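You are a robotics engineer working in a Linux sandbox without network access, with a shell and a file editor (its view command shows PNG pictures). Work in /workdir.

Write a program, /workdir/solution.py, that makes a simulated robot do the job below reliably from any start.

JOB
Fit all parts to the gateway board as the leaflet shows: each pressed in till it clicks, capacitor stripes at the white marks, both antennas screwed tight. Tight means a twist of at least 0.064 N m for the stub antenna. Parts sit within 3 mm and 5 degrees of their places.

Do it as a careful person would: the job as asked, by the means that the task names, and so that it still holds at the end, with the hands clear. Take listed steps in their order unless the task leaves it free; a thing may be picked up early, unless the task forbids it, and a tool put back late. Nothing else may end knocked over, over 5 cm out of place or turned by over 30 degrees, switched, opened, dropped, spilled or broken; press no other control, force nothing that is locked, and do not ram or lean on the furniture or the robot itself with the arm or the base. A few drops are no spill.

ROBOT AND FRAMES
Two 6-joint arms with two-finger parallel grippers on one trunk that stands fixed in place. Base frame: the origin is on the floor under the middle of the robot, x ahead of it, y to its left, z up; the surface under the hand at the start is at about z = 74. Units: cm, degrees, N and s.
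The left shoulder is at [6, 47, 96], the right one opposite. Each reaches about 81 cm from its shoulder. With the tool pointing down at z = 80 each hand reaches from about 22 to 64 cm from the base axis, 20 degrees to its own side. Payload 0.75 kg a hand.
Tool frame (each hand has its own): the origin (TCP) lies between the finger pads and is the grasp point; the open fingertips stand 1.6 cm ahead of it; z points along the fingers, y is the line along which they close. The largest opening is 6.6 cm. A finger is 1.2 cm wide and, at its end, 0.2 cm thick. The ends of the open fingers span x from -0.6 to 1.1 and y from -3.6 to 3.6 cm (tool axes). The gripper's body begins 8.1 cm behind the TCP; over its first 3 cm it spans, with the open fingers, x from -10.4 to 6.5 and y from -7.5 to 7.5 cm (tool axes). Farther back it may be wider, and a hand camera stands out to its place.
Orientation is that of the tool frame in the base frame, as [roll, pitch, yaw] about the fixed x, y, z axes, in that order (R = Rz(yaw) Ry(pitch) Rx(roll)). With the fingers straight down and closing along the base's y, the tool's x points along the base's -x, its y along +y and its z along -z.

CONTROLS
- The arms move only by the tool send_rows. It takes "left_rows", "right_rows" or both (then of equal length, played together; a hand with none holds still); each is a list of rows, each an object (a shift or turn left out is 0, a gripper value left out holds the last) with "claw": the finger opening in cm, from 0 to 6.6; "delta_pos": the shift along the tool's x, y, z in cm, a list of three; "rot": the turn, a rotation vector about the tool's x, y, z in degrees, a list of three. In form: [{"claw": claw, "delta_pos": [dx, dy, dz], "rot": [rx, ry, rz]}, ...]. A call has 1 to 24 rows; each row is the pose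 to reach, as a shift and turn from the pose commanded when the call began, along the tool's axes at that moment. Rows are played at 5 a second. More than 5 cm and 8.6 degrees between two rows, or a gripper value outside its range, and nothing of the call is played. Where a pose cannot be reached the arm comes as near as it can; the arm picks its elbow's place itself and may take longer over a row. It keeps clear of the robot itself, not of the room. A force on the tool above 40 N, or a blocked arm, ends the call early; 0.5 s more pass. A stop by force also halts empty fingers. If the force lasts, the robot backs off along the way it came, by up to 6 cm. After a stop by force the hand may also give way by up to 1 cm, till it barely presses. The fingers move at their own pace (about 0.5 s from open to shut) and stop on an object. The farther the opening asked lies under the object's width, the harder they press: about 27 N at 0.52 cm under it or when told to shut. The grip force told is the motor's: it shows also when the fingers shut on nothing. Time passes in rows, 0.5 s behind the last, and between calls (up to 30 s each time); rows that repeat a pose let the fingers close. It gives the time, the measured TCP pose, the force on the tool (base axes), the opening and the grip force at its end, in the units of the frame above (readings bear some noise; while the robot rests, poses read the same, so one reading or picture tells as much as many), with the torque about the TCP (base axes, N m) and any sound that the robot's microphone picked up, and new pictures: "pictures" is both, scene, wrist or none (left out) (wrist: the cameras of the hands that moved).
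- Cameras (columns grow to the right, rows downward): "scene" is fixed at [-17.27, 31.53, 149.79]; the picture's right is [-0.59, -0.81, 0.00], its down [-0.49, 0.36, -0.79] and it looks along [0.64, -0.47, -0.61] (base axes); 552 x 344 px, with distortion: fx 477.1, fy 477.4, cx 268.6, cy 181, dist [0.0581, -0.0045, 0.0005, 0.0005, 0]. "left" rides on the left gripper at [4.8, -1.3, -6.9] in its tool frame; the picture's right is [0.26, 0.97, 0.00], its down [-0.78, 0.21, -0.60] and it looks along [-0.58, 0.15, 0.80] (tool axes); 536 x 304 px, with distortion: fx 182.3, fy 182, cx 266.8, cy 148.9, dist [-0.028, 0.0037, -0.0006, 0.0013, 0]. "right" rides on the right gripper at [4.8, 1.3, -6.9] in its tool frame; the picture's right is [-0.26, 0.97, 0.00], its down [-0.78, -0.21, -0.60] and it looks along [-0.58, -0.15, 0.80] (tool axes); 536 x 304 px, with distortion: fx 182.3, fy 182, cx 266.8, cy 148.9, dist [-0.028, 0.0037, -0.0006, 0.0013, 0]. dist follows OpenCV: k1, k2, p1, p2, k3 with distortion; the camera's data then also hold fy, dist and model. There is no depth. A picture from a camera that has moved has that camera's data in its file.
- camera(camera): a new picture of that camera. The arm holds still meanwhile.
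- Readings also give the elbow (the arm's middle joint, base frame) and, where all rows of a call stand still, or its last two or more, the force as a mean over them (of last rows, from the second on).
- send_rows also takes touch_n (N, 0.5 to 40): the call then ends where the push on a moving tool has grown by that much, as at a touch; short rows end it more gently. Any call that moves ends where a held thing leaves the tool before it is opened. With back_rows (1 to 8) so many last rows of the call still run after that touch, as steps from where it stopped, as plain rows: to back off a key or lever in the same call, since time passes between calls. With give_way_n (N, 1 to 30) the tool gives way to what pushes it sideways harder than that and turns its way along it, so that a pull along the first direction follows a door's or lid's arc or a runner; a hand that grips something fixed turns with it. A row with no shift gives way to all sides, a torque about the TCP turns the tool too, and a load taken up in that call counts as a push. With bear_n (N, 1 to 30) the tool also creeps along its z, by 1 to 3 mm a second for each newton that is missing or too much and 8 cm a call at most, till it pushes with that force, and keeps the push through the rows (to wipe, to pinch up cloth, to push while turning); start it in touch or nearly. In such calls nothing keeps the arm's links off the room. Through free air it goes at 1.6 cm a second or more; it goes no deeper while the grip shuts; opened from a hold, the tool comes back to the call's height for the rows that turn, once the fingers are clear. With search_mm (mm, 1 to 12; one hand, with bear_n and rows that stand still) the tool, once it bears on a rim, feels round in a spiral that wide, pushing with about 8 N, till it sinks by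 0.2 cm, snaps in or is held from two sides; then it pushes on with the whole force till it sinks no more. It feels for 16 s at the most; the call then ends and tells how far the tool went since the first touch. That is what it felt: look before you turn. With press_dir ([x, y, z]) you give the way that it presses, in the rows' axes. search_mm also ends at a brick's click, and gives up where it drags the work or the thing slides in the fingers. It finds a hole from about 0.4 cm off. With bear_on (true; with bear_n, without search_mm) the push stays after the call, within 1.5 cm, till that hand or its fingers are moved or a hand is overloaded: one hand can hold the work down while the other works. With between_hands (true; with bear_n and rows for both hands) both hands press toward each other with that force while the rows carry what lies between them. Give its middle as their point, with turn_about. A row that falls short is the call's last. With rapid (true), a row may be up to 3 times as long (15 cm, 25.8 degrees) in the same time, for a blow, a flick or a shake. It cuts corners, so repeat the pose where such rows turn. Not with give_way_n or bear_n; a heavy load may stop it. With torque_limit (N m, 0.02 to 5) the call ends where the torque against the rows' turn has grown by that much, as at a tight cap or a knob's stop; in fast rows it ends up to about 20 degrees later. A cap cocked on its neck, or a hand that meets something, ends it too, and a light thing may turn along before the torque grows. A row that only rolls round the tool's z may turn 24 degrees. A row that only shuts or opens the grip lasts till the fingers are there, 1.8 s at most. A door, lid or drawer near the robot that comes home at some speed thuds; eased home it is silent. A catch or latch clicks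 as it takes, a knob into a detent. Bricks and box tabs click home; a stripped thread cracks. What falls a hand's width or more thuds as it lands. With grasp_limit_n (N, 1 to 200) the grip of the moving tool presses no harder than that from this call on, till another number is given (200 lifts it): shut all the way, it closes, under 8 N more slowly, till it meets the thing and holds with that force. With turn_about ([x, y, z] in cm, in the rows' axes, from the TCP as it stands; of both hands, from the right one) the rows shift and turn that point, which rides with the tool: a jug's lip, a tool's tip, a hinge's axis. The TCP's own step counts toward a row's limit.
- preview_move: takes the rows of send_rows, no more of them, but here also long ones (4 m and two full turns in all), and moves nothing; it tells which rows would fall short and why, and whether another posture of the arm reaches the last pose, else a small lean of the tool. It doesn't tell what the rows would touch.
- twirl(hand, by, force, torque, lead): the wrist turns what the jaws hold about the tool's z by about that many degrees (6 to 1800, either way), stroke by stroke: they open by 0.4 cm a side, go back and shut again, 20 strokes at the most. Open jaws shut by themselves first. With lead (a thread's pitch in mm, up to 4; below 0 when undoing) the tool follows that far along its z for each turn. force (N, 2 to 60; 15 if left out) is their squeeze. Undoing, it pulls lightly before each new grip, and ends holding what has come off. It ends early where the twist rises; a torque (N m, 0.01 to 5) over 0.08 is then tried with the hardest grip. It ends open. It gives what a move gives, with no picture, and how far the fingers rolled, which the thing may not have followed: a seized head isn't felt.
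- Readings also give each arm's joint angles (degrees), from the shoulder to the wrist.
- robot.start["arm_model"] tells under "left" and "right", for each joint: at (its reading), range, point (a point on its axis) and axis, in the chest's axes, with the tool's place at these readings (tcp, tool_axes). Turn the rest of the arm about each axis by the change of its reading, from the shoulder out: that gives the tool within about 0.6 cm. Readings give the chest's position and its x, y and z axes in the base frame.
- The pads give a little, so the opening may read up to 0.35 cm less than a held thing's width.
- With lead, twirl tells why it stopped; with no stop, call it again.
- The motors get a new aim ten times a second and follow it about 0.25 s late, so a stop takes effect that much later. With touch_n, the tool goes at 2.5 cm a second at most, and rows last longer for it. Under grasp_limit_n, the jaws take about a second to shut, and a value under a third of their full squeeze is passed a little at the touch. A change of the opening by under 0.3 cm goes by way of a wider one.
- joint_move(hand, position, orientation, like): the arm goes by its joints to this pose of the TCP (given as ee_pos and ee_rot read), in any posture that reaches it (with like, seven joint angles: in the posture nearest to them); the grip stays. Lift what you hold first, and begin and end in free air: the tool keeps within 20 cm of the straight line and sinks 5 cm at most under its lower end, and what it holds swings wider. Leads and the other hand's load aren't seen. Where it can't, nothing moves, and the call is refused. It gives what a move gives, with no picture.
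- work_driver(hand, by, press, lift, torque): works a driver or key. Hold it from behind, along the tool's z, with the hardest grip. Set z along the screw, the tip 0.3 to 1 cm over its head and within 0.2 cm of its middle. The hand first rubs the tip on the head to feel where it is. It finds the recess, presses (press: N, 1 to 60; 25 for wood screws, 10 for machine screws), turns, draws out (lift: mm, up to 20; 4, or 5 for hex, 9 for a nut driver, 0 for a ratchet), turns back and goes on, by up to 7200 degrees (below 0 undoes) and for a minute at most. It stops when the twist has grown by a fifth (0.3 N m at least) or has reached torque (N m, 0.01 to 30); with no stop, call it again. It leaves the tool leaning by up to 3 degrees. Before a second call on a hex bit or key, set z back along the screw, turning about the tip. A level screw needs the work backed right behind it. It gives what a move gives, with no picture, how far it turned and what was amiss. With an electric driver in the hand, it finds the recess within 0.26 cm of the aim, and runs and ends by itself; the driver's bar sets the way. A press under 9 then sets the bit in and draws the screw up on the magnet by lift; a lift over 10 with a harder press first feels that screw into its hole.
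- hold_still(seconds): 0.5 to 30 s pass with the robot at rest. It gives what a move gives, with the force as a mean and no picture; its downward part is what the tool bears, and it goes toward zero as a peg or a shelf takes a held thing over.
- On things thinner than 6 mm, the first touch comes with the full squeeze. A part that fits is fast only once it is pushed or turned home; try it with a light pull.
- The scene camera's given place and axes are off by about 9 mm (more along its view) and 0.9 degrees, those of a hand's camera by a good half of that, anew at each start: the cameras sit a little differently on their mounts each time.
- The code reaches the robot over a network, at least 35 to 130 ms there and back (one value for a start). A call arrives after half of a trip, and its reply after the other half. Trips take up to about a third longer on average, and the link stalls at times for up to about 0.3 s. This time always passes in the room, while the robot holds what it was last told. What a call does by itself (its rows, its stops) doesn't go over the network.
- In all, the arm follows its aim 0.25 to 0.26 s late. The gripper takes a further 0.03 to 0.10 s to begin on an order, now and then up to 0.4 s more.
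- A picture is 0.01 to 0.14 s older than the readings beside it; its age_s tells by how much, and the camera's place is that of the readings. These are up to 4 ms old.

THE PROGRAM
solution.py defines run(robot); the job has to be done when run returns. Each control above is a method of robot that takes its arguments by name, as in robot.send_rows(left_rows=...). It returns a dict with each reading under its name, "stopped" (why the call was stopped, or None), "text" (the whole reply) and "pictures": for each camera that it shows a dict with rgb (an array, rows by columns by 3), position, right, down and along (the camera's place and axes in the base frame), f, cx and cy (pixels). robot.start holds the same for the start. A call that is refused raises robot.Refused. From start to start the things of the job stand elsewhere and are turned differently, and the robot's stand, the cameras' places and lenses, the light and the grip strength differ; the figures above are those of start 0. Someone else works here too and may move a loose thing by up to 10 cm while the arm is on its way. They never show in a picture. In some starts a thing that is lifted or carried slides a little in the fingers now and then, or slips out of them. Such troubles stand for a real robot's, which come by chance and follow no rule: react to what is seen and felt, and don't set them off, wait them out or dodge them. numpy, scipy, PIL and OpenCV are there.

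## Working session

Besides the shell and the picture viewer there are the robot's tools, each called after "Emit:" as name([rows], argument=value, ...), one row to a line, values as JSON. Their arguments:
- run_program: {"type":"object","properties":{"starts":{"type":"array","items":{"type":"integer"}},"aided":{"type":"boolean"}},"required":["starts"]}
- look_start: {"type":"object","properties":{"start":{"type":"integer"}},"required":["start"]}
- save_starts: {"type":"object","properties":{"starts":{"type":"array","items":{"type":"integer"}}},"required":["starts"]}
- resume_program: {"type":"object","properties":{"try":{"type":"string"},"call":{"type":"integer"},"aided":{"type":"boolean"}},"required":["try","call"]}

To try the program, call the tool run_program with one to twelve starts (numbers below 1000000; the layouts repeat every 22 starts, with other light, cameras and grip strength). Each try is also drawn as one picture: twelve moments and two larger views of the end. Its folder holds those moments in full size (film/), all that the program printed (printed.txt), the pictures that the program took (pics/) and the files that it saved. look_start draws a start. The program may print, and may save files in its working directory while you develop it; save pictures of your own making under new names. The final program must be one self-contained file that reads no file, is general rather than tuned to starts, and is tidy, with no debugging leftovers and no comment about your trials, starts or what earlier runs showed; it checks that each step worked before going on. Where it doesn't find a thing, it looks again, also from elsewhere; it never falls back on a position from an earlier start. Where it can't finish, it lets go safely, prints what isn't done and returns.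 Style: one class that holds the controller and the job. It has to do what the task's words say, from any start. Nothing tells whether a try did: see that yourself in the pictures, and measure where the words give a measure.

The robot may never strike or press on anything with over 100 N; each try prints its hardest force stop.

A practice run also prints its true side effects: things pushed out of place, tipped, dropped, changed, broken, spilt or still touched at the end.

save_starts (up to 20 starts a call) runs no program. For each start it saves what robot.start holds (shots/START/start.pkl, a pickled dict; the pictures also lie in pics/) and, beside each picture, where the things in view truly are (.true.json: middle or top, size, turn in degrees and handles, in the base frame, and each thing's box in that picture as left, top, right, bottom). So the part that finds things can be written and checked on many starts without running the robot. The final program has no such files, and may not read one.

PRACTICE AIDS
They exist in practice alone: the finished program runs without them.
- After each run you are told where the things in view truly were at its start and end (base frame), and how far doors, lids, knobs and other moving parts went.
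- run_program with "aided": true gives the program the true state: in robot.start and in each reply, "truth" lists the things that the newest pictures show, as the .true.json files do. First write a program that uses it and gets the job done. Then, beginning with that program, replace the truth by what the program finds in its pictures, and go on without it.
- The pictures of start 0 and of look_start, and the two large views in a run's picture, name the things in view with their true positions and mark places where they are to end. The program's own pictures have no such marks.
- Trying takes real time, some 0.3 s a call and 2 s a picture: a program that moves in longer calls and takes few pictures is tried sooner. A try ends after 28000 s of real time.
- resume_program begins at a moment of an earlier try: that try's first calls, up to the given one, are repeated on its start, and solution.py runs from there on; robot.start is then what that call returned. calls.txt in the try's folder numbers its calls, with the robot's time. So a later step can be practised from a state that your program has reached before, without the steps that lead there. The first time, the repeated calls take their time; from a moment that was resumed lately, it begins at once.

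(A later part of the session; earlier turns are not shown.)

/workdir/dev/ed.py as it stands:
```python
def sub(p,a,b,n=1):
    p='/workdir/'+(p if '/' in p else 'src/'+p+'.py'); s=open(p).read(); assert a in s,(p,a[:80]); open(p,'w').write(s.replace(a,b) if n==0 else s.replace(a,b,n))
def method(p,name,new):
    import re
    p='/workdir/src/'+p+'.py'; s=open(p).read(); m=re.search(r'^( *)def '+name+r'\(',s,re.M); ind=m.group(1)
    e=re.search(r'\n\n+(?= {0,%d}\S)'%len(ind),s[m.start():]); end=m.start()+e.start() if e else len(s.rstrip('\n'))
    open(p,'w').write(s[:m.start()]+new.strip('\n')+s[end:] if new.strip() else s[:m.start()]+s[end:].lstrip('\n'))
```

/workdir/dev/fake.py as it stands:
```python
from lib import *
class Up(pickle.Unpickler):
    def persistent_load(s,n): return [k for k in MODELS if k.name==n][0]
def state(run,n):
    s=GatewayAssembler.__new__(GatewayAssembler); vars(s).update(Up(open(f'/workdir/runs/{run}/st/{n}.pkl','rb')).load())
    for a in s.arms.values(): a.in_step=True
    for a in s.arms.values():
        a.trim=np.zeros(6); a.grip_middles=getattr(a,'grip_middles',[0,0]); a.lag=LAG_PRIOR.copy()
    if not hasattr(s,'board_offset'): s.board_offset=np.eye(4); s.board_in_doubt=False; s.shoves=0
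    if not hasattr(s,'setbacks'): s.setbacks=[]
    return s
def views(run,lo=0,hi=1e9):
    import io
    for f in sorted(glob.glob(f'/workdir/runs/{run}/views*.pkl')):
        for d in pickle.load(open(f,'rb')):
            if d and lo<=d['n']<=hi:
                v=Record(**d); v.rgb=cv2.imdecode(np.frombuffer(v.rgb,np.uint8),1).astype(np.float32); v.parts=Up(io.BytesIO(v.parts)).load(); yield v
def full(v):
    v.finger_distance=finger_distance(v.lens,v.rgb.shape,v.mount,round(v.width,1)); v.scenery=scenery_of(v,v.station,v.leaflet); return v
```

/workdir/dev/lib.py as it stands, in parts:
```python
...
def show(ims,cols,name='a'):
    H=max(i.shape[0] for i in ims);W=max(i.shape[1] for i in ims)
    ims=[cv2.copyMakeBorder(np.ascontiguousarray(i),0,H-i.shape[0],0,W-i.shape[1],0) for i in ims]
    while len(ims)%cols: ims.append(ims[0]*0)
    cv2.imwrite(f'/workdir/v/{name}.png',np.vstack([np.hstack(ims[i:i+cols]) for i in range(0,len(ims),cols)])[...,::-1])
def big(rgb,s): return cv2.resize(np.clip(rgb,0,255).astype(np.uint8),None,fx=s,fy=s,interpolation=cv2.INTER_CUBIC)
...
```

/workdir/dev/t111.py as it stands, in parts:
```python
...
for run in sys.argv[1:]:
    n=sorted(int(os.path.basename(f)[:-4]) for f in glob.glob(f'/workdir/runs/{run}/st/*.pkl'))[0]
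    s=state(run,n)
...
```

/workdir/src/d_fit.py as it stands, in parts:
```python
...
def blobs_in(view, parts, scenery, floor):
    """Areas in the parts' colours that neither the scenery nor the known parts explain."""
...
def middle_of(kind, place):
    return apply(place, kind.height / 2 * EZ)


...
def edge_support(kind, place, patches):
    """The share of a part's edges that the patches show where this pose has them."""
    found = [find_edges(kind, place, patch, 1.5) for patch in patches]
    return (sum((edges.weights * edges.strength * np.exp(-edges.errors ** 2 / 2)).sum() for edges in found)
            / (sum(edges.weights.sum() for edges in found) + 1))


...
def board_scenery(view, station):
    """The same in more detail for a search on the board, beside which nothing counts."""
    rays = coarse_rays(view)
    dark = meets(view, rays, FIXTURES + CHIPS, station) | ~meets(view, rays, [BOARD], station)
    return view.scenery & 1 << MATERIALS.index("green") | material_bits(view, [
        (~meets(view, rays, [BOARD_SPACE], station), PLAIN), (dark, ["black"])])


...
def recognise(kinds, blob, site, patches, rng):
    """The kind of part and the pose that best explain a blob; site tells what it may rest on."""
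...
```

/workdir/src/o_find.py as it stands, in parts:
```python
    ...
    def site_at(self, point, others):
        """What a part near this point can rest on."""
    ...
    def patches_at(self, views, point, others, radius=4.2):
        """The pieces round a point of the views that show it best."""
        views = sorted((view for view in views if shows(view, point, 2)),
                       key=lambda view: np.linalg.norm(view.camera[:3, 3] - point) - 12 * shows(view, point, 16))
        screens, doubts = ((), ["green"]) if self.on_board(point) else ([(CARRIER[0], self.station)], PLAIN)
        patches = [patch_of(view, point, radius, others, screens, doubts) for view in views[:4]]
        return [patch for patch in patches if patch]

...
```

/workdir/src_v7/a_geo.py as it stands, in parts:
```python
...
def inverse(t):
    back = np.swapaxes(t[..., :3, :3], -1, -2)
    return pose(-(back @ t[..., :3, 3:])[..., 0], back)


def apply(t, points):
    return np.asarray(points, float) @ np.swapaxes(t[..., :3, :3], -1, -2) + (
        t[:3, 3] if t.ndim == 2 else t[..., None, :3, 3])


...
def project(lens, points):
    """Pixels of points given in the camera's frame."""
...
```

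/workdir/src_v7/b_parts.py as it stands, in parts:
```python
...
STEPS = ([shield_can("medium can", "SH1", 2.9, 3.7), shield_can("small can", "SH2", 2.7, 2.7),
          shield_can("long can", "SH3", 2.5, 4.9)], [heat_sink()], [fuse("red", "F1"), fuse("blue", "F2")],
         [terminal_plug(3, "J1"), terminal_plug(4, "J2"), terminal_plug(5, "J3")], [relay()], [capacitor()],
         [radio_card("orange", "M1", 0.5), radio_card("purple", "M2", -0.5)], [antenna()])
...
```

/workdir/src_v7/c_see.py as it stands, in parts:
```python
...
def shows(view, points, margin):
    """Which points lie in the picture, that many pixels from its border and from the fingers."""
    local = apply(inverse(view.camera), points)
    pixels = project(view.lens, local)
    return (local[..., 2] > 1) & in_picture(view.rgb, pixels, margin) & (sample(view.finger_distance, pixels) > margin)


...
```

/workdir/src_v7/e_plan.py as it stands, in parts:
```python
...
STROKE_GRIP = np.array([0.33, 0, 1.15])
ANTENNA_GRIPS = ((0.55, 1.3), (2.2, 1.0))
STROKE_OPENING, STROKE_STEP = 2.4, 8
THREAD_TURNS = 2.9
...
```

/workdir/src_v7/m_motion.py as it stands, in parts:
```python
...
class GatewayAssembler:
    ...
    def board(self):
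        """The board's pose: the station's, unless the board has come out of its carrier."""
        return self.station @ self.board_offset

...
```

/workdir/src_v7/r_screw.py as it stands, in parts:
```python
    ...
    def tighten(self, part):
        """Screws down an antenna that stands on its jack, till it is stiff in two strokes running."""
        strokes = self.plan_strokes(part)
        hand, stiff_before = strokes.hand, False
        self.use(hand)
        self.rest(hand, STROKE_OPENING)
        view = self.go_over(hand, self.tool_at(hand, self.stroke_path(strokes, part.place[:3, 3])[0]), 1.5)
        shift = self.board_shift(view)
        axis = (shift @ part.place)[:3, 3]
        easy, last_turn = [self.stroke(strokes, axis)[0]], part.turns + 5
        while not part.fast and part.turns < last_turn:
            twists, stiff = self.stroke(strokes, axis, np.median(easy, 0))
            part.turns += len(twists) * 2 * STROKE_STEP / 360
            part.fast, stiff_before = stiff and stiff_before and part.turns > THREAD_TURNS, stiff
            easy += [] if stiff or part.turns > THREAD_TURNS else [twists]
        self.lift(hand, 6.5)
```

```bash
cd /workdir/dev; python - <<'E'
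from ed import *
sub('e_plan','ANTENNA_GRIPS = ((0.55, 1.3), (2.2, 1.0))','ANTENNA_GRIPS = ((0.55, 1.3), (0.72, 1.3), (2.2, 1.0))')
sub('r_screw','part.turns + 5','max(part.turns + 1.5, THREAD_TURNS + 1.5)')
E
cat > t135.py <<'E'
from fake import *
import sys
run,lo,hi=sys.argv[1],int(sys.argv[2]),int(sys.argv[3]); true=np.array(eval(sys.argv[4]))
n=max(int(f.split('/')[-1][:-4]) for f in glob.glob(f'/workdir/runs/{run}/st/*.pkl') if int(f.split('/')[-1][:-4])<=max(lo,0)+400)
s=state(run,n); V=[full(v) for v in views(run,lo,hi)]; s.parts=V[0].parts; V=[v for v in V if shows(v,true,16)]; T=[]
for v in V[:6]:
    bl=[b for b in blobs_in(v,s.parts,board_scenery(v,s.board),s.board[2,3]) if np.linalg.norm(b.point-true)<4]
    print(v.n,[(b.colours[0],b.point.round(1),round(b.area,1)) for b in bl])
    for b in bl:
        patches=s.patches_at(V,b.point,s.parts); fit=recognise([STEPS[1][0]],b,s.site_at(b.point,s.parts),patches,s.rng)
        print('    fit',middle_of(fit.kind,fit.place),fit.place[2,:3],'score %.2f most %.1f area %.1f edge %.2f'%(fit.score/fit.most,fit.most,fit.kind.area,edge_support(fit.kind,fit.place,patches)),[round(p.scale) for p in patches])
    c=project(v.lens,apply(inverse(v.camera),true)).astype(int); o=np.maximum(c-55,0); T.append(big(255*(v.rgb[o[1]:o[1]+110,o[0]:o[0]+110]/255)**.7,3))
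show(T,3)
E
python t135.py 030_start36 1123 1126 "[45.4,-11.1,77.9]" | head -20; sed -n '/^def search_part/,/^def resting_prior/p' ../src/d_fit.py
```

```text
def search_part(kind, blob, site, patches, rng):
    """The poses on a blob's line of sight that the colours bear out best: flat on the floor, and leaning."""
    def on_ray(heights):
        return blob.eye + np.multiply.outer((site.floor + heights - blob.eye[2]) / blob.ray[2], blob.ray)

    spins = pose(rotation=about(EZ, np.arange(0, 360 / len(kind.symmetry[:2]), 15)))[:, None]
    middles = on_ray(apply(kind.rests, [kind.bulk[0].vertices.mean(0)])[:, 0, 2])
    flat = (pose(middles * [1, 1, 0] + site.floor * EZ) @ spins @ kind.rests).reshape(-1, 4, 4)
    leaning = pose(on_ray(rng.uniform(0.3, 2.2, 250)), Rotation.random(250, random_state=rng).as_matrix())
    found = []
    for places, freedom in ((flat, [1, 1, 0, 0, 0, 1]), (leaning @ pose(-kind.height / 2 * EZ), 1)):
        if found and not site.may_lean:
            return found[0], []
        if found:
            tipped = rng.normal(0, [0.2] * 3 + [15] * 3, (16, len(found[0]), 6))
            places = np.r_[places, moved(kind, found[0], tipped).reshape(-1, 4, 4)]
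        for blur, shift, swing, tries, kept in SEARCH_ROUNDS:
            steps = rng.standard_t(3, (max(tries, 200 // len(places)), len(places), 6)) * np.repeat([shift, swing], 3) * freedom
            trials = np.r_[[places], moved(kind, places, steps)]
            scores = (rough_scores(kind, trials.reshape(-1, 4, 4), patches, blur).reshape(trials.shape[:2])
                      - 4 * sunk(kind, trials, site.ground))
            best = np.argsort(-scores.max(0))[:3 * kept]
            places = distinct(kind, trials[scores.argmax(0)[best], best])[:kept]
        found.append(places)
    return found


def greyness(place, patches, spots, normals):
    """For each row of spots on a capacitor, how far all but one lack the sleeve's blue (0 to 1), and how well it is seen."""
    total, weight = 0, 1e-6
    for patch in patches:
        local = inverse(patch.camera) @ place
        pixels = project(patch.lens, apply(local, spots))
        free, rgb = sample(patch.free.astype(np.float32), pixels) > 0.99, sample(patch.rgb, pixels)
        eye, fingers = patch.camera[:3, 3], fingers_at(patch.view.tool, patch.view.width)
        before_fingers = nearest_entry(fingers, eye, apply(place, spots) - eye) > 1
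        free |= before_fingers & (sample(patch.view.finger_distance[patch.window], pixels) < 2)
        blue = np.sort(np.where(free, (rgb[..., 2] - rgb[..., 0]) / (rgb[..., 2] + 8), 0))[:, -2]
        facing = (unit(inverse(local)[:3, 3] - spots.mean(1)) * normals).sum(1)
        trust = np.clip(2.5 * (facing - 0.15), 0, 1) * (free.mean(1) > 0.6)
        total, weight = total + trust * np.clip((0.42 - blue) / 0.22, 0, 1), weight + trust
    return np.array([total, weight])


def capacitor_aligned(place, patches):
    """A capacitor's pose, turned so that its bare top and its stripe lie where it is not blue, and how clearly the stripe shows."""
    angles = np.arange(0, 360, 3)
    outward = about(EZ, angles) @ -EX
    radii = outward[:, None] * np.linspace(0, 0.4, 11)[:, None]
    ends = [place, place @ pose(4.17 * EZ, about(EX, 180))]
    bare = [greyness(end, patches, radii[:, ::2] + 3.57 * EZ, EZ).mean(1) @ (1, -0.3) for end in ends]
    place = ends[int(bare[1] > bare[0] + 0.05)]
    grey, seen = (greyness(place, patches, 0.7 * outward[:, None] + radii + 3.57 * EZ, EZ) + [[0.03], [0.1]]
                  + 0.7 * greyness(place, patches, 1.07 * outward[:, None] + np.outer(np.linspace(1, 3.2, 6), EZ), outward))
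    apart = np.abs(wrapped(angles[:, None] - angles))
    scores = np.where(apart < 24, 1 / 15, np.where(apart < 42, -1 / 12, 0)) @ (grey / seen)
    pins = np.zeros(len(angles))
    for patch in patches:
        local = inverse(patch.camera) @ place
        if unit(inverse(local)[:3, 3])[2] < 0.35:
            pixels = project(patch.lens, apply(local, 0.5 * outward[:, None] + np.outer([0.05, 0.15, 0.25, 0.35], EZ)))
            pins += sample(cv2.GaussianBlur(patch.evidence[..., MATERIALS.index("pin")], (0, 0), 0.8), pixels).mean(1)
    best = np.argmax(scores + 0.06 * (pins + np.roll(pins, len(angles) // 2)))
    return place @ pose(rotation=about(EZ, angles[best])), scores[best] - np.median(scores)


def wire_holes_seen(kind, place, patches):
    """For a plug, the number of patches that show its wire holes where this pose has them, less those that show a blank face."""
    holes, total = np.array([piece.vertices.mean(0) for piece in kind.pieces if piece.material == "hole"]), 0
    for patch in patches if len(holes) else ():
        local = inverse(patch.camera) @ place
        dark, light = (project(patch.lens, apply(local, (row + np.linspace(-0.25, 0.25, 5)[:, None, None] * EZ).reshape(-1, 3)))
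                       for row in (holes, (holes[1:] + holes[:-1]) / 2))
        if sample(patch.free.astype(np.float32), dark).mean() > 0.7 and patch.scale > 8:
            levels = [np.log(sample(patch.rgb[..., 1], row) + 8).reshape(5, -1).mean(1) for row in (light, dark)]
            facing = -unit(inverse(local)[:3, 3] - holes.mean(0))[0]
            total += np.clip(facing / 0.15 - 1, 0, 1) * np.clip((levels[0] - levels[1]).max() / 0.15 - 1, -1, 1)
    return total


def telling_faces(kind, place):
    """The directions, of a part's top and its front, that tell it from its twins and cannot be seen from above."""
    faces = [place[:3, 2]] + [-place[:3, 0]] * ("plug" in kind.name or "card" in kind.name)
    return [face for face in faces if abs(face[2]) < 0.7]


def twins_of(kind, place):
    """Kinds and poses that look much like this one."""
    turns = [np.eye(3), *about(np.eye(3), [180] * 3)]
    if kind.name in ("relay", "3-way plug") or "card" in kind.name:
        axis = EY if kind.name == "relay" else EX
        turns += [quarter @ t for quarter in about(axis, [90]) for t in turns]
    lift = pose((kind.height / 2 if "plug" in kind.name else kind.bulk[0].vertices[:, 2].mean()) * EZ)
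    alike = [other for other in MODELS if other is kind or "card" in other.name and "card" in kind.name]
    return [(other, place @ lift @ pose(rotation=t) @ inverse(lift)) for other in alike for t in turns]


def coarse_rays(view):
    """The sight lines of every fourth pixel of every fourth row."""
    v, u = np.mgrid[0:view.rgb.shape[0]:4, 0:view.rgb.shape[1]:4]
    return (sight_lines(view.lens, np.stack([u, v], -1) + 1.5) @ view.camera[:3, :3].T).reshape(*u.shape, 3)


def meets(view, rays, bodies, place):
    return np.isfinite(nearest_entry([(body, place) for body in bodies], view.camera[:3, 3], rays))


def material_bits(view, regions):
    """For each pixel, a bit for each material that is named with one of the coarse regions there."""
    bits = np.zeros(view.rgb.shape[:2], np.uint16)
    for where, materials in regions:
        wide = cv2.resize(cv2.dilate(where.astype(np.uint8), np.ones((3, 3))), bits.shape[::-1])
        bits |= wide * np.uint16(sum(1 << MATERIALS.index(material) for material in materials))
    return bits


def scenery_of(view, station, leaflet):
    """For each pixel, the materials that the fixed things there can look like."""
    rays, eye = coarse_rays(view), view.camera[:3, 3]
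    depth = (TABLE_HEIGHT - eye[2]) / np.minimum(rays[..., 2], -1e-3)
    ground = eye + rays * depth[..., None]
    away = (np.abs(apply(inverse(station), ground)[..., :2]) > (46.5, 64)).any(-1) | (ground[..., 0] < 19)
    away |= nearest_entry([(PLINTH, np.eye(4)), (LEAFLET, leaflet), (LEAFLET_MARGIN, leaflet)], eye, rays) < depth
    trays = meets(view, rays, TRAYS, station)
    in_sight = trays & (view.finger_distance[::4, ::4] > 5)
    white = materials_in(view.rgb[::4, ::4] * view.gains)[..., PLAIN.index("white")]
    washed_out = white[in_sight].sum() > 0.2 * in_sight.sum()
    light, board = tones(view.rgb * view.gains)[..., 2], meets(view, rays, [BOARD], station)
    bare = board & (view.finger_distance[::4, ::4] > 5)
    dull = light < (np.median(light[::4, ::4][bare]) + 30 if bare.any() else np.inf)
    return material_bits(view, [(board, ["green"])]) * dull | material_bits(view, [
        (away, PLAIN[2:]), (trays & washed_out, ["white"]), (meets(view, rays, [HEADERS], station), ["green"]),
        (meets(view, rays, CARRIER, station), ["black", "white", "gold"])])


def board_scenery(view, station):
    """The same in more detail for a search on the board, beside which nothing counts."""
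    rays = coarse_rays(view)
    dark = meets(view, rays, FIXTURES + CHIPS, station) | ~meets(view, rays, [BOARD], station)
    return view.scenery & 1 << MATERIALS.index("green") | material_bits(view, [
        (~meets(view, rays, [BOARD_SPACE], station), PLAIN), (dark, ["black"])])


def laid(kind, place, floor):
    """The nearest pose in which a part rests flat on the floor."""
    ups = kind.rests[:, 2, :3] @ place[:3, :3].T
    up = ups[ups[:, 2].argmax()]
    if kind.name == "capacitor" and abs(place[2, 2]) < 0.7:
        up = unit(EZ - place[2, 2] * place[:3, 2])
    elif kind.name == "capacitor" and place[2, 2] > 0:
        up = place[:3, 2]
    place = moved(kind, place, np.r_[0, 0, 0, unit(np.cross(up, EZ)) * slant(-up)])
    return shifted(place, (floor - apply(place, kind.hull.vertices)[:, 2].min()) * EZ)


def free_to_roll(prior, place):
    """The prior for a pose, eased for turns about the part's own axis."""
    off_axis = np.eye(6) - np.outer(np.r_[0, 0, 0, place[:3, 2]], np.r_[0, 0, 0, place[:3, 2]])
    return off_axis @ prior @ off_axis + (np.eye(6) - off_axis) / 60


def resting_prior(kind, place):Traceback (most recent call last):
  File "/workdir/dev/t135.py", line 13, in <module>
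    show(T,3)
    ~~~~^^^^^
  File "/workdir/dev/lib.py", line 7, in show
    H=max(i.shape[0] for i in ims);W=max(i.shape[1] for i in ims)
ValueError: max() iterable argument is empty
```

View /workdir/v/a.png

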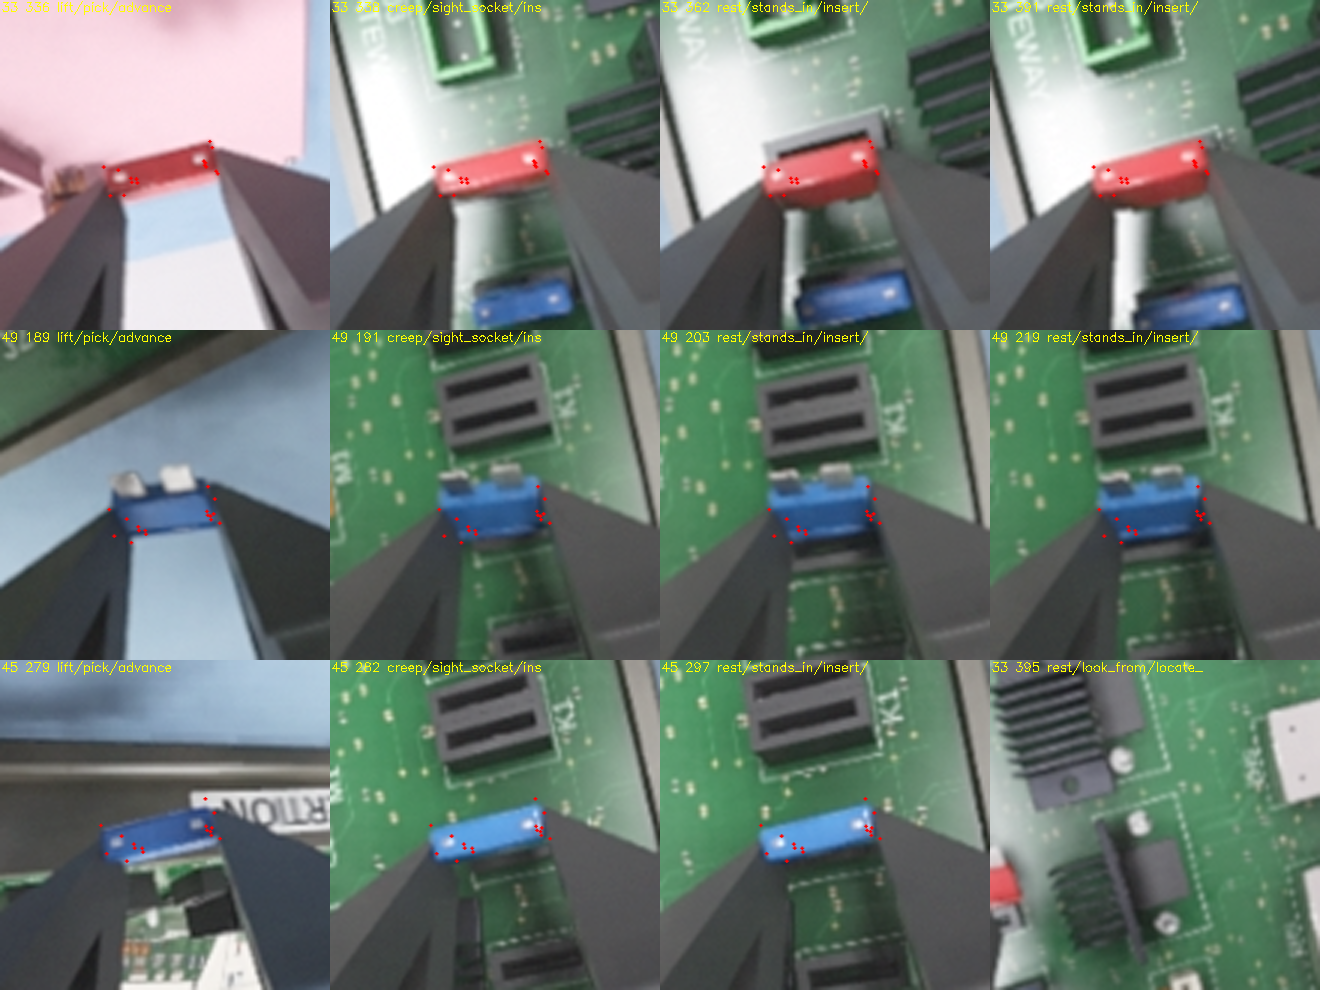

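```bash
cd /workdir/dev; python t135.py 030_start36 1186 1193 "[45.4,-11.1,77.9]" 2>&1 | head -12 | cut -c1-200; echo; python t135.py 030_start33 419 425 "[45.7,-11.3,77.9]" 2>&1 | head -12 | cut -c1-200; echo; python t135.py 030_start33 405 418 "[45.7,-11.3,77.9]" 2>&1 | head -12 | cut -c1-200; grep -n -A7 "^def heat_sink" ../src/b_parts.py | cut -c1-220
```

```text
1188 [('black', array([ 45.8, -10.7,  77.8]), np.float64(2.3))]
    fit [ 46.609 -11.77   77.805] [ 1.    -0.003  0.   ] score 0.26 most 19.2 area 5.2 edge 0.39 [11, 9]
1192 []

419 [('black', array([ 45.9, -12.8,  77.8]), np.float64(1.4)), ('black', array([45.4, -8.4, 77.8]), np.float64(0.7))]
    fit [ 46.361 -12.158  77.788] [ 1.     0.001 -0.002] score 0.12 most 32.1 area 5.2 edge 0.36 [17, 13, 14]
    fit [46.468 -6.92  77.7  ] [ 0.    -0.007  1.   ] score 0.35 most 21.8 area 5.2 edge 0.43 [16, 13, 13]
420 [('black', array([44.6, -8.6, 77.8]), np.float64(0.8))]
    fit [46.618 -6.787 77.641] [-0.  0.  1.] score 0.19 most 19.3 area 5.2 edge 0.28 [16, 14, 14]
422 [('black', array([ 46.2, -10.5,  77.8]), np.float64(0.7)), ('black', array([45.1, -9.5, 77.8]), np.float64(0.6))]
    fit [ 46.183 -10.917  79.132] [ 0.555  0.563 -0.613] score 0.17 most 24.3 area 5.2 edge 0.29 [15, 13, 15]
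    fit [ 47.471 -11.924  77.632] [-0.    -0.001 -1.   ] score 0.19 most 22.4 area 5.2 edge 0.30 [16, 14, 13]

416 [('orange', array([ 43.5, -10.3,  77.8]), np.float64(0.8)), ('black', array([ 45.6, -12.9,  77.8]), np.float64(1.5)), ('black', array([46.1, -8.4, 77.8]), np.float64(1.0))]
    fit [ 46.006 -11.573  78.497] [-0.139 -0.043  0.989] score 0.32 most 79.1 area 5.2 edge 0.32 [7, 5, 6]
    fit [ 45.617 -12.837  77.615] [-0.001 -0.001  1.   ] score 0.35 most 76.6 area 5.2 edge 0.32 [7, 6, 5]
    fit [46.292 -6.985 77.584] [-0.004  0.007  1.   ] score 0.60 most 55.9 area 5.2 edge 0.52 [8, 5, 7]
417 [('black', array([45.9, -8.2, 77.8]), np.float64(2.6))]
    fit [46.355 -6.801 77.693] [-0.001 -0.004  1.   ] score 0.52 most 57.7 area 5.2 edge 0.40 [8, 5, 7]
418 [('orange', array([ 43.6, -10.4,  77.8]), np.float64(1.1)), ('black', array([ 45.6, -13.2,  77.8]), np.float64(2.5))]
    fit [ 45.295 -12.797  77.627] [-0.003 -0.004  1.   ] score 0.30 most 74.1 area 5.2 edge 0.34 [7, 5, 6]
    fit [ 45.778 -12.114  77.908] [1.    0.001 0.003] score 0.40 most 75.7 area 5.2 edge 0.34 [7, 6, 5]
117:def heat_sink():
118-    fins = [block(2.58, y, (0.22, 2.0), "black") for y in ((-1.22, -1.12), (1.12, 1.22))] + [block(2.5, 2.24, (0.22, 1.96), "fin")]
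119-    return model("heat sink", ["U1", "U2"], "black", [block(2.58, 4.37, (0, 0.22), "black")] + fins,
120-                 [block(2.6, 2.46, (0, 2.0)), block(2.6, 4.4, (0, 0.25))], 2, [EZ, EX, -EZ], (0, 0, 0.22))
121-
122-
123-def fuse(colour, socket):
124-    pieces = [block(1.78, 0.38, (0.65, 1.72), colour), block(1.88, 0.48, (1.72, 1.88), colour)]
```

```bash
cd /workdir; cat build.sh; ls; ls dev | head -200 | tr '\n' ' '; wc -l src/*; cat dev/x7.py
```

```text
#!/bin/bash
# build.sh [dev scripts...]: with scripts, a development build; without, the final program
cd /workdir
if [ $# -gt 0 ]; then cat src/[a-y]_*.py dev/dbg.py "$@" > solution.py; else cat src/[a-z]_*.py > solution.py; fi
python -m py_compile solution.py && wc -l solution.py
__pycache__
build.sh
dev
mont.py
pics
runs
shots
solution.py
src
src_v1
src_v2
src_v3
src_v4
src_v5
src_v6
src_v6b
src_v7
start0
up.py
v
D6a.pkl R92.pkl R93.pkl ba1.py ba2.py ba3.py base0.py cal.pkl cal0.py cal1.py cal2.py cal_012_start13.pkl cal_012_start3.pkl cal_013_start0.pkl cal_013_start1.pkl cal_013_start14.pkl cal_013_start2.pkl cal_013_start7.pkl cal_013_start9.pkl caps.pkl cl.sh col.npy cols0.pkl cols1.pkl crops.pkl crops.py dbg.py ds.py e1.py e2.py e3.py e30.py e31.py e32.py e33.py e34.py e4.py e40.py e41.py ed.py fake.py fing.pkl fing.py fits0.pkl fits1.pkl geo.py held0.pkl held1.pkl learn.py lib.py log.txt map1.py map2.py map3.py o0.txt o1.txt phys0.py rect.pkl slid.pkl sm.sh sm2.sh stations.pkl t1.py t10.py t100.py t101.py t102.py t103.py t104.py t105.py t106.py t107.py t108.py t109.py t11.py t110.py t111.py t112.py t113.py t114.py t115.py t12.py t120.py t121.py t122.py t123.py t124.py t125.py t126.py t127.py t128.py t129.py t13.py t130.py t131.py t132.py t133.py t134.py t135.py t14.py t15.py t16.py t17.py t18.py t19.py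 t2.py t20.py t21.py t22.py t23.py t24.py t25.py t26.py t27.py t28.py t29.py t3.py t30.py t31.py t32.py t33.py t34.py t35.py t36.py t4.py t40.py t41.py t42.py t43.py t44.py t45.py t46.py t47.py t48.py t49.py t5.py t50.py t51.py t52.py t53.py t54.py t55.py t56.py t57.py t58.py t59.py t5b.py t6.py t60.py t61.py t62.py t63.py t64.py t65.py t66.py t67.py t68.py t69.py t7.py t70.py t71.py t72.py t73.py t74.py t75.py t76.py t77.py t78.py t79.py t8.py t80.py t81.py t82.py t83.py t84.py t85.py t9.py t90.py t91.py t92.py t93.py t94.py t95.py t96.py t97.py t98.py t99.py trk.py tt.py x1.py x10.py x11.py x12.py x13.py x14.py x15.py x2.py x3.py x4.py x5.py    184 src/a_geo.py
   296 src/b_model.py
   171 src/b_parts.py
   203 src/c_see.py
   451 src/d_fit.py
   112 src/e_plan.py
   309 src/m_motion.py
   172 src/n_calibrate.py
   124 src/o_find.py
   151 src/p_plan.py
   306 src/q_handle.py
    59 src/r_board.py
    68 src/r_screw.py
   169 src/s_job.py
     4 src/z_run.py
  2779 total
TIME_LIMIT=3200
class Enough(Exception): pass
BAD=[]
def note(s,t):
    log('TROUBLE',t); BAD.append(2 if 'does not go' in str(t) else 0.3 if 'has been moved' in str(t) else 1)
    if sum(BAD)>11.5: raise Enough()
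GatewayAssembler.note=note
def run(robot):
    s=GatewayAssembler(Spy(robot))
    try: s.work()
    except Enough: print('ENOUGH')
    except Exception: log(traceback.format_exc()); print('CRASH')
    dump(s)
```

```bash
cd /workdir; cp -r src src_v8; ./build.sh dev/x7.py; python -m pyflakes solution.py 2>&1 | head; nproc; free -g | head -2; df -h /workdir | tail -1
```

```text
2880 solution.py
python3.13: No module named pyflakes
2
               total        used        free      shared  buff/cache   available
Mem:               3           0           3           0           0           3
/dev/vda        252G  6.5G   75G   8% /
```

```bash
cd /workdir; cat src/q_handle.py
```

```text
    # ------------------------------------------------------------ handling a part

    def go_over(self, hand, tool, height, **options):
        """Travels to that much short of a true pose, coming down the last stretch straight; gives the view from there."""
        q, room = self.posture(hand, shifted(tool, height * way_in(tool)))
        if room < 0:
            raise Trouble("the %s hand cannot get there" % hand)
        down = self.rise(hand, q, self.tool_at(hand, q)[2, 3] + 1.5)[::-1]
        return self.travel(hand, down[0], down[1:], look=True, **options)

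    def lift(self, hand, height, **options):
        """Draws the hand up from where it is."""
        return self.follow(hand, self.rise(hand, self.arms[hand].q, self.tool(hand)[2, 3] + max(height, 0.1), 1.2)[1:], **options)

    def grip(self, part, carry):
        """Shuts the fingers on a part; gives its pose in the hand and the view on the way there."""
        hand, kind, arm = carry.hand, part.kind, self.arms[carry.hand]
        tool, tip = part.place @ carry.hold, pose(FINGERTIP)
        roomy = all(clearance(shifted(tool, 2.5 * way_in(tool))[None], *self.hand_points(hand, width), self.obstacles(), 0.5) >= 0.5
                    for width in np.linspace(carry.opening, OPEN, 3))
        self.use(hand)
        if arm.claw != (OPEN if roomy else carry.opening):
            self.rest(hand, OPEN if roomy else carry.opening)
        view = self.go_over(hand, tool, 2.5)
        if self.is_gone(part, [view]):
            self.perceive([view])
            raise Trouble("the %s has been moved" % kind.name)
        patches = self.patches_at([view], middle_of(kind, part.place), self.others(part), 3.2)
        if patches:
            prior = np.diag(1 / np.square([0.2, 0.2, 0.05, 0.7, 0.7, 4]))
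            part.place = fit_edges(kind, part.place, patches, prior)
        tool, part.examined = part.place @ carry.hold, False
        above = shifted(tool, way_in(tool)) @ tip
        self.rest(hand, carry.opening)
        self.creep(hand, above, tip)
        self.line_up(hand, above, tip, 0.08)
        thin = part.flat and np.ptp(apply(part.place, kind.hull.vertices)[:, 2]) < 0.8
        for attempt in range(3):
            self.creep(hand, shifted(tool, -(0.2 * thin + 0.08 * attempt) * EZ) @ tip, tip, free=not thin)
            if (self.tool(hand) @ tip - tool @ tip)[2, 3] < 0.1:
                break
        if self.on_board(tool[:3, 3]) and (self.tool(hand) @ tip - tool @ tip)[2, 3] > 0.35:
            self.let_go(hand, carry.opening)
            raise Trouble("the fingers do not get down to the %s" % kind.name)
        self.line_up(hand, tool @ tip, tip, 0.09, free=not thin)
        before = inverse(self.tool(hand)) @ part.place
        self.sounds.clear()
        self.rest(hand, 0 if carry.rough else carry.width - 1)
        if not (arm.width > 0.6 * carry.width if carry.rough else -0.35 < arm.width - carry.width < 0.15):
            self.let_go(hand, carry.opening)
            raise Trouble("the %s is not gripped as it should be" % kind.name)
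        return self.centred(hand, part, before), view

    def pick(self, part, carry):
        """Takes a loose part up; from the board only if that stays behind."""
        hand, arm, from_board = carry.hand, self.arms[carry.hand], self.on_board(part.place[:3, 3])
        self.board_in_doubt |= from_board
        part.in_hand, view = self.grip(part, carry)
        if from_board:
            low = self.tool(hand) @ part.in_hand
            if self.board_rose(view, self.lift(hand, 0.8, look=True), low):
                self.creep(hand, low, part.in_hand, free=False)
                self.let_go(hand, carry.opening)
                raise Trouble("the board comes along with the %s" % part.kind.name)
        part.state, arm.held, part.gripped = "held", part, arm.width
        seen = self.refit_held(hand, self.lift(hand, 3.0, look=True), fresh=True)
        if not carry.rough and not (seen and self.still_suits(part, carry)):
            raise Trouble("the %s does not sit in the hand as planned" % part.kind.name)

    def still_suits(self, part, carry):
        """Whether a carry can be finished with the part held as it is."""
        tool = carry.goal @ inverse(part.in_hand)
        if angle_of(part.in_hand[:3, :3] @ carry.hold[:3, :3]) < 6:
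            return True
        carry.release = self.free_opening(carry.hand, tool, carry.width, self.obstacles())
        return carry.release is not None and self.awkwardness(carry.hand, tool[None])[0] < 8

    def centred(self, hand, part, in_hand):
        """A part's pose in the hand once the fingers have squared it up."""
        faces = part.kind.bulk[0].planes[:, :3] @ in_hand[:3, :3].T
        closing = faces[faces[:, 1].argmax()]
        if part.kind.cylinder and abs(in_hand[1, 2]) < 0.7:
            closing = unit(EY - in_hand[1, 2] * in_hand[:3, 2])
        middle = pose(part.kind.bulk[0].vertices.mean(0))
        shift = np.median(self.arms[hand].grip_middles) - (in_hand @ middle)[1, 3]
        return nudged(in_hand @ middle, np.r_[shift * EY, np.degrees(np.cross(closing, EY))]) @ inverse(middle)

    def refit_held(self, hand, view, fresh=False):
        """Checks how a part sits in the hand: closely after a fresh grasp, later only for a clear slip; tells if it shows."""
        part = self.arms[hand].held
        kind, place, axes = part.kind, view.tool @ part.in_hand, np.kron(np.eye(2), view.tool[:3, :3])
        patches, free = [patch_of(view, middle_of(kind, place), 3.6, doubts=["green"])], axes[:, [0, 2, 4]].T

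        def fitted(start, shift, swing):
            prior = axes @ np.diag(1 / np.square([shift, 0.07, shift, 0.2, swing, 0.2])) @ axes.T
            return fit_edges(kind, start, patches, prior)

        def merit(steps):
            return rough_scores(kind, moved(kind, place, steps @ free), patches, 0.06) - np.square(steps / (2, 2, 50)).sum(1)

        near = fitted(place, *((0.06, 0.5) if part.flat else (0.15, 3)))
        far = fitted(moved(kind, place, best_of(merit, np.array([0.3, 0.3, 8]), 5, 100, self.rng)[0] @ free), 0.15, 3)
        (old, most), (new, more) = (fine_score(kind, spot, patches) for spot in (near, far))
        new *= min(most / max(more, 0.1), 1)
        # A pose that merely hides a glaring face scores better too, so one that shows less must gain more.
        slid = (new > max(old + 0.25 * most + 1.5 * part.flat * max(most - more, 0), 0.45 * most)
                and np.abs(apply(far, kind.hull.vertices) - apply(near, kind.hull.vertices)).max() > 0.25)
        place = far if slid else near if fresh else place
        if kind.name == "capacitor":
            turned, clarity = capacitor_aligned(place, patches)
            part.stripe_seen = clarity > CLEAR_STRIPE or not fresh and part.stripe_seen
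            if clarity > CLEAR_STRIPE and (fresh or slid or angle_of(turned[:3, :3] @ place[:3, :3].T) > 8):
                place = turned
        if fresh and part.flat and old > 0.7 * most:
            self.arms[hand].grip_middles.append(apply(inverse(view.tool) @ near, kind.bulk[0].vertices.mean(0))[1])
        before, part.in_hand = part.in_hand, self.centred(hand, part, inverse(view.tool) @ place)
        if not fresh and angle_of(part.in_hand[:3, :3] @ before[:3, :3].T) > 25:
            raise Trouble("the %s has turned in the fingers" % kind.name)
        return not belies(kind, place, patches[0], -0.1)

    def let_go(self, hand, opening, pushing=False):
        """Opens the fingers where they are, with the arm at ease or still pushing, and draws them up."""
        self.arms[hand].held = None
        if pushing:
            self.send(hand, [self.arms[hand].command], opening)
        else:
            self.rest(hand, opening)
        self.lift(hand, 3.5)

    def lay_down(self, part, carry):
        """Sets the held part down on the mat."""
        hand, kind = carry.hand, part.kind
        self.refit_held(hand, self.go_over(hand, carry.goal @ inverse(part.in_hand), 1.2))
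        self.creep(hand, shifted(carry.goal, -0.15 * EZ), part.in_hand, free=False)
        if self.place_of(part)[2, 3] > carry.goal[2, 3] + 0.08:
            self.creep(hand, shifted(carry.goal, -0.25 * EZ), part.in_hand, free=False)
        part.place = laid(kind, self.place_of(part), TABLE_HEIGHT)
        part.state, part.flat, part.examined = "loose", True, False
        self.let_go(hand, carry.release)

    def board_shift(self, view, otherwise=np.eye(4)):
        """The transform from where the board is to where the arm's model has it in the posture of this view."""
        fit = measure_board(view, inverse(self.board) @ view.camera, (0.25, 0.25, 0.1, 0.3, 0.3, 0.5),
                            self.board_blockers(), self.rng, trays=not self.board_is_out())
        shift, tip = view.camera @ inverse(self.board @ fit.camera), apply(view.tool, FINGERTIP)
        trusted = fit.found >= max(30, 0.55 * fit.tried) and np.linalg.norm(apply(shift, tip) - tip) < 0.6
        return shift if trusted else otherwise

    def sight_socket(self, part, carry, over):
        """Brings the held part close over its socket; gives the seat as the arm's model has it there, and the view."""
        hand, goal = carry.hand, self.goal_of(part, carry)
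        view = self.go_over(hand, shifted(goal, over) @ inverse(part.in_hand), 1.2)
        self.refit_held(hand, view)
        if not self.still_suits(part, carry):
            raise Trouble("the %s no longer sits in the hand as planned" % part.kind.name)
        if part.kind.name == "capacitor" and not part.stripe_seen:
            raise Trouble("the capacitor's stripe cannot be made out")
        shift = self.board_shift(view)
        view = self.creep(hand, shifted(shift @ goal, over + 0.4 * EZ), part.in_hand, look=True)
        self.refit_held(hand, view)
        return self.board_shift(view, shift) @ goal, view

    def goal_of(self, part, carry):
        return pose(self.seat_of(part.kind, carry.socket)[:3, 3], carry.goal[:3, :3])

    def clicked(self):
        """Whether something has clicked home since the sounds were cleared, and has not come out again."""
        return self.sounds[-1:] == ["snap"]

    def note_pop(self, hand):
        """A seated part has been heard to come out: those nearest to the hand are to be pushed home anew."""
        tip = apply(self.tool(hand), FINGERTIP)
        clipped = [part for part in self.seated() if part.kind.name != "antenna"]
        for part in sorted(clipped, key=lambda part: np.linalg.norm(middle_of(part.kind, part.place) - tip))[:3]:
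            part.fast, part.tries, part.in_doubt = False, 0, part.fast or part.in_doubt

    def feel_in(self, part, hand, mouth, seat, depth):
        """Sets the held part down at a spot and pushes harder while it sinks; gives its offsets from the seat on the way,
        and whether it went in."""
        self.touch_down(hand, mouth, part.in_hand, 0.35)
        offs = [(self.place_of(part) - seat)[:3, 3]]
        for force in (3, 6) if part.kind.name == "antenna" else (4, 9, 14, 20):
            self.bear(hand, part.in_hand, -force * EZ, self.pull(part, mouth) + WIGGLE[-1 if force < 5 else 0:])
            offs.append((self.place_of(part) - seat)[:3, 3])
            astray = min(np.linalg.norm((part.place - aim)[:2, 3]) for aim in (mouth, seat)) > 0.2
            if self.clicked() or offs[-1][2] < np.clip(offs[0][2] - 0.25, depth - 0.3, depth - 0.12) and not astray:
                return np.array(offs), True
            if force > 9 and (astray or offs[-1][2] > offs[1][2] - 0.09):
                break
        return np.array(offs), False

    def pull(self, part, aim):
        """The sideways shift that draws the held part back toward the pose that it is aimed at."""
        return np.clip((aim - self.place_of(part))[:3, 3] * (0.8, 0.8, 0), -0.15, 0.15)

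    def press_home(self, part, hand, seat):
        """Pushes a part that has entered its socket till it clicks; tells whether it did."""
        entered, screwed = self.place_of(part), part.kind.name == "antenna"
        if not self.clicked():
            self.creep(hand, shifted(entered, (seat - entered)[2, 3] * EZ), part.in_hand, free=False)
        for force in () if screwed else (7, 12, 16, 20, 24, 28):
            if self.clicked() or (self.place_of(part) - seat)[2, 3] < -0.5:
                break
            self.bear(hand, part.in_hand, -force * EZ, [self.pull(part, entered)])
        self.bear(hand, part.in_hand, -3 * EZ)
        return (self.place_of(part) - seat)[2, 3] < 0.3 if screwed else self.clicked()

    def insert(self, part, carry):
        """Presses the held part into its socket, trying the spots where its mouth most likely is."""
        hand, kind = carry.hand, part.kind
        level = depth = SOCKETS[carry.socket][2] - kind.seat[2]
        earlier = len(self.setbacks_at(kind, carry.goal))
        self.setbacks.append(Record(point=middle_of(kind, carry.goal), hand=hand, axes=(carry.goal @ carry.hold)[:3, :3]))
        seat, view = self.sight_socket(part, carry, depth * EZ - 0.15 * self.station[:3, 0] * ("plug" in kind.name))
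        odds = offset_odds(self.tool(hand))
        for _ in range(min(6 + 2 * earlier, 12)):
            mouth = shifted(seat, OFFSETS[(catches(OFFSETS[:, None] - OFFSETS) @ odds).argmax()] + level * EZ)
            try:
                offs, entered = self.feel_in(part, hand, mouth, seat, depth)
                inside = entered and (self.press_home(part, hand, seat) or self.stands_in(part, hand, seat, depth, view, earlier > 1))
            except Trouble:
                inside = self.clicked()
                if not inside:
                    raise
            if not inside:
                odds = odds * (1 - catches(OFFSETS - offs[:, None]).max(0))
                level = np.clip(offs[0, 2], depth, depth + 0.3)
                inside = self.draw_back(part, hand, seat, level, view)
            if not inside and entered and kind.name != "antenna" and earlier < 2:
                raise Trouble("the %s does not click into %s" % (kind.name, carry.socket))
            if inside:
                part.state, part.socket, part.place = "seated", carry.socket, self.goal_of(part, carry)
                part.turns, part.tries, part.in_doubt = 0, 0, False
                part.fast, self.parts = self.clicked() and kind.name != "antenna", self.others(part) + [part]
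                return self.let_go(hand, carry.release, pushing=True)
        raise Trouble("the %s does not go into %s" % (kind.name, carry.socket))

    def draw_back(self, part, hand, seat, level, before):
        """Lifts the held part off its socket; if the board comes along, the part is in after all and is pushed down again."""
        pressed, self.board_in_doubt = self.place_of(part), True
        self.hop(hand, part.in_hand, max(pressed[2, 3], seat[2, 3] + level) + 0.15)
        now = self.rest(hand, look=True)
        if self.board_rose(before, now, seat):
            self.creep(hand, pressed, part.in_hand, free=False)
            self.press_home(part, hand, seat)
            return True
        if not sits_still(part, before, now):
            raise Trouble("the %s has shifted in the fingers" % part.kind.name)
        return False

    def stands_in(self, part, hand, seat, depth, before, lenient):
        """Whether a look shows the held part upright and well inside its socket; a tall one must not have shifted.

        One that seems to be all the way down without ever having clicked has rather given way in the fingers."""
        view = self.rest(hand, look=True)
        steady = lenient or part.kind.height < 3 or sits_still(part, before, view)
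        if steady and part.kind.name != "antenna":
            self.refit_held(hand, view)
            off = difference(self.place_of(part), seat)
            lowest = -0.3 if "can" in part.kind.name or "snap" in self.sounds else 0.05
            return np.linalg.norm(off[:2]) < 0.33 and lowest < off[2] < depth - 0.25 and np.linalg.norm(off[3:5]) < 9
        return False

    def press_top(self, part):
        """Pushes a part that stands in its socket home with the shut fingertips.

        Without a click it counts as loose, unless it has clicked before and still sits low."""
        tip, obstacles, options = pose(FINGERTIP), self.obstacles(part), []
        tools = pose(apply(part.place, part.kind.height * EZ), ATTITUDES) @ inverse(tip)
        for hand in HANDS:
            room = clearance(tools, *hand_skin(self.arms[hand].mount, 0), obstacles, 0.5)
            costs = self.awkwardness(hand, tools) + slant(tools[:, :3, 2]) / 10 + 20 * (0.5 - room)
            options.append((costs.min(), hand, tools[costs.argmin()]))
        hand, tool = min(options, key=lambda option: option[0])[1:]
        self.use(hand)
        self.rest(hand, 0)
        top = self.board_shift(self.go_over(hand, tool, 2.2)) @ tool @ tip
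        self.sounds.clear()
        self.creep(hand, shifted(top, 1.2 * EZ), tip)
        with contextlib.suppress(Trouble):
            self.touch_down(hand, top, tip, 0)
            for force in (8, 15, 21, 26, 30):
                if not self.clicked() and (self.tool(hand) @ tip - top)[2, 3] > -0.6:
                    self.bear(hand, tip, -force * EZ)
        gap = (self.tool(hand) @ tip - top)[2, 3]
        part.fast = self.clicked() or part.in_doubt and -0.6 < gap < 0.3
        if not part.fast and gap > -0.6:
            part.state, part.place, part.flat, part.examined = "loose", shifted(part.place, max(gap, 0) * EZ), False, gap > 0.15
        elif not part.fast:
            self.forget(part)
        self.lift(hand, 3.5)
        self.rest(hand, OPEN)

    def put_aside(self, hand):
        """Lays the held part down on free mat: on one of its sides if the hand can, else as it is held or from an upright hand."""
        part, obstacles = self.arms[hand].held, self.obstacles()
        as_held = [resting(part.kind.hull.vertices, np.zeros(3), up) for up in (self.place_of(part)[2, :3], -part.in_hand[2, :3])]
        for rests, gap in ((part.kind.rests, 0), (as_held, 0), (as_held, 0.5), (as_held, 1.5)):
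            places = shifted(self.staging_places(part, rests), gap * EZ)
            tools = places @ inverse(part.in_hand)
            for i in np.argsort(self.awkwardness(hand, tools))[:60]:
                opening = self.free_opening(hand, tools[i], part.gripped + 0.1, obstacles)
                if opening:
                    return self.lay_down(part, Record(hand=hand, goal=places[i], release=opening))
        raise Trouble("no place for the %s" % part.kind.name)
```

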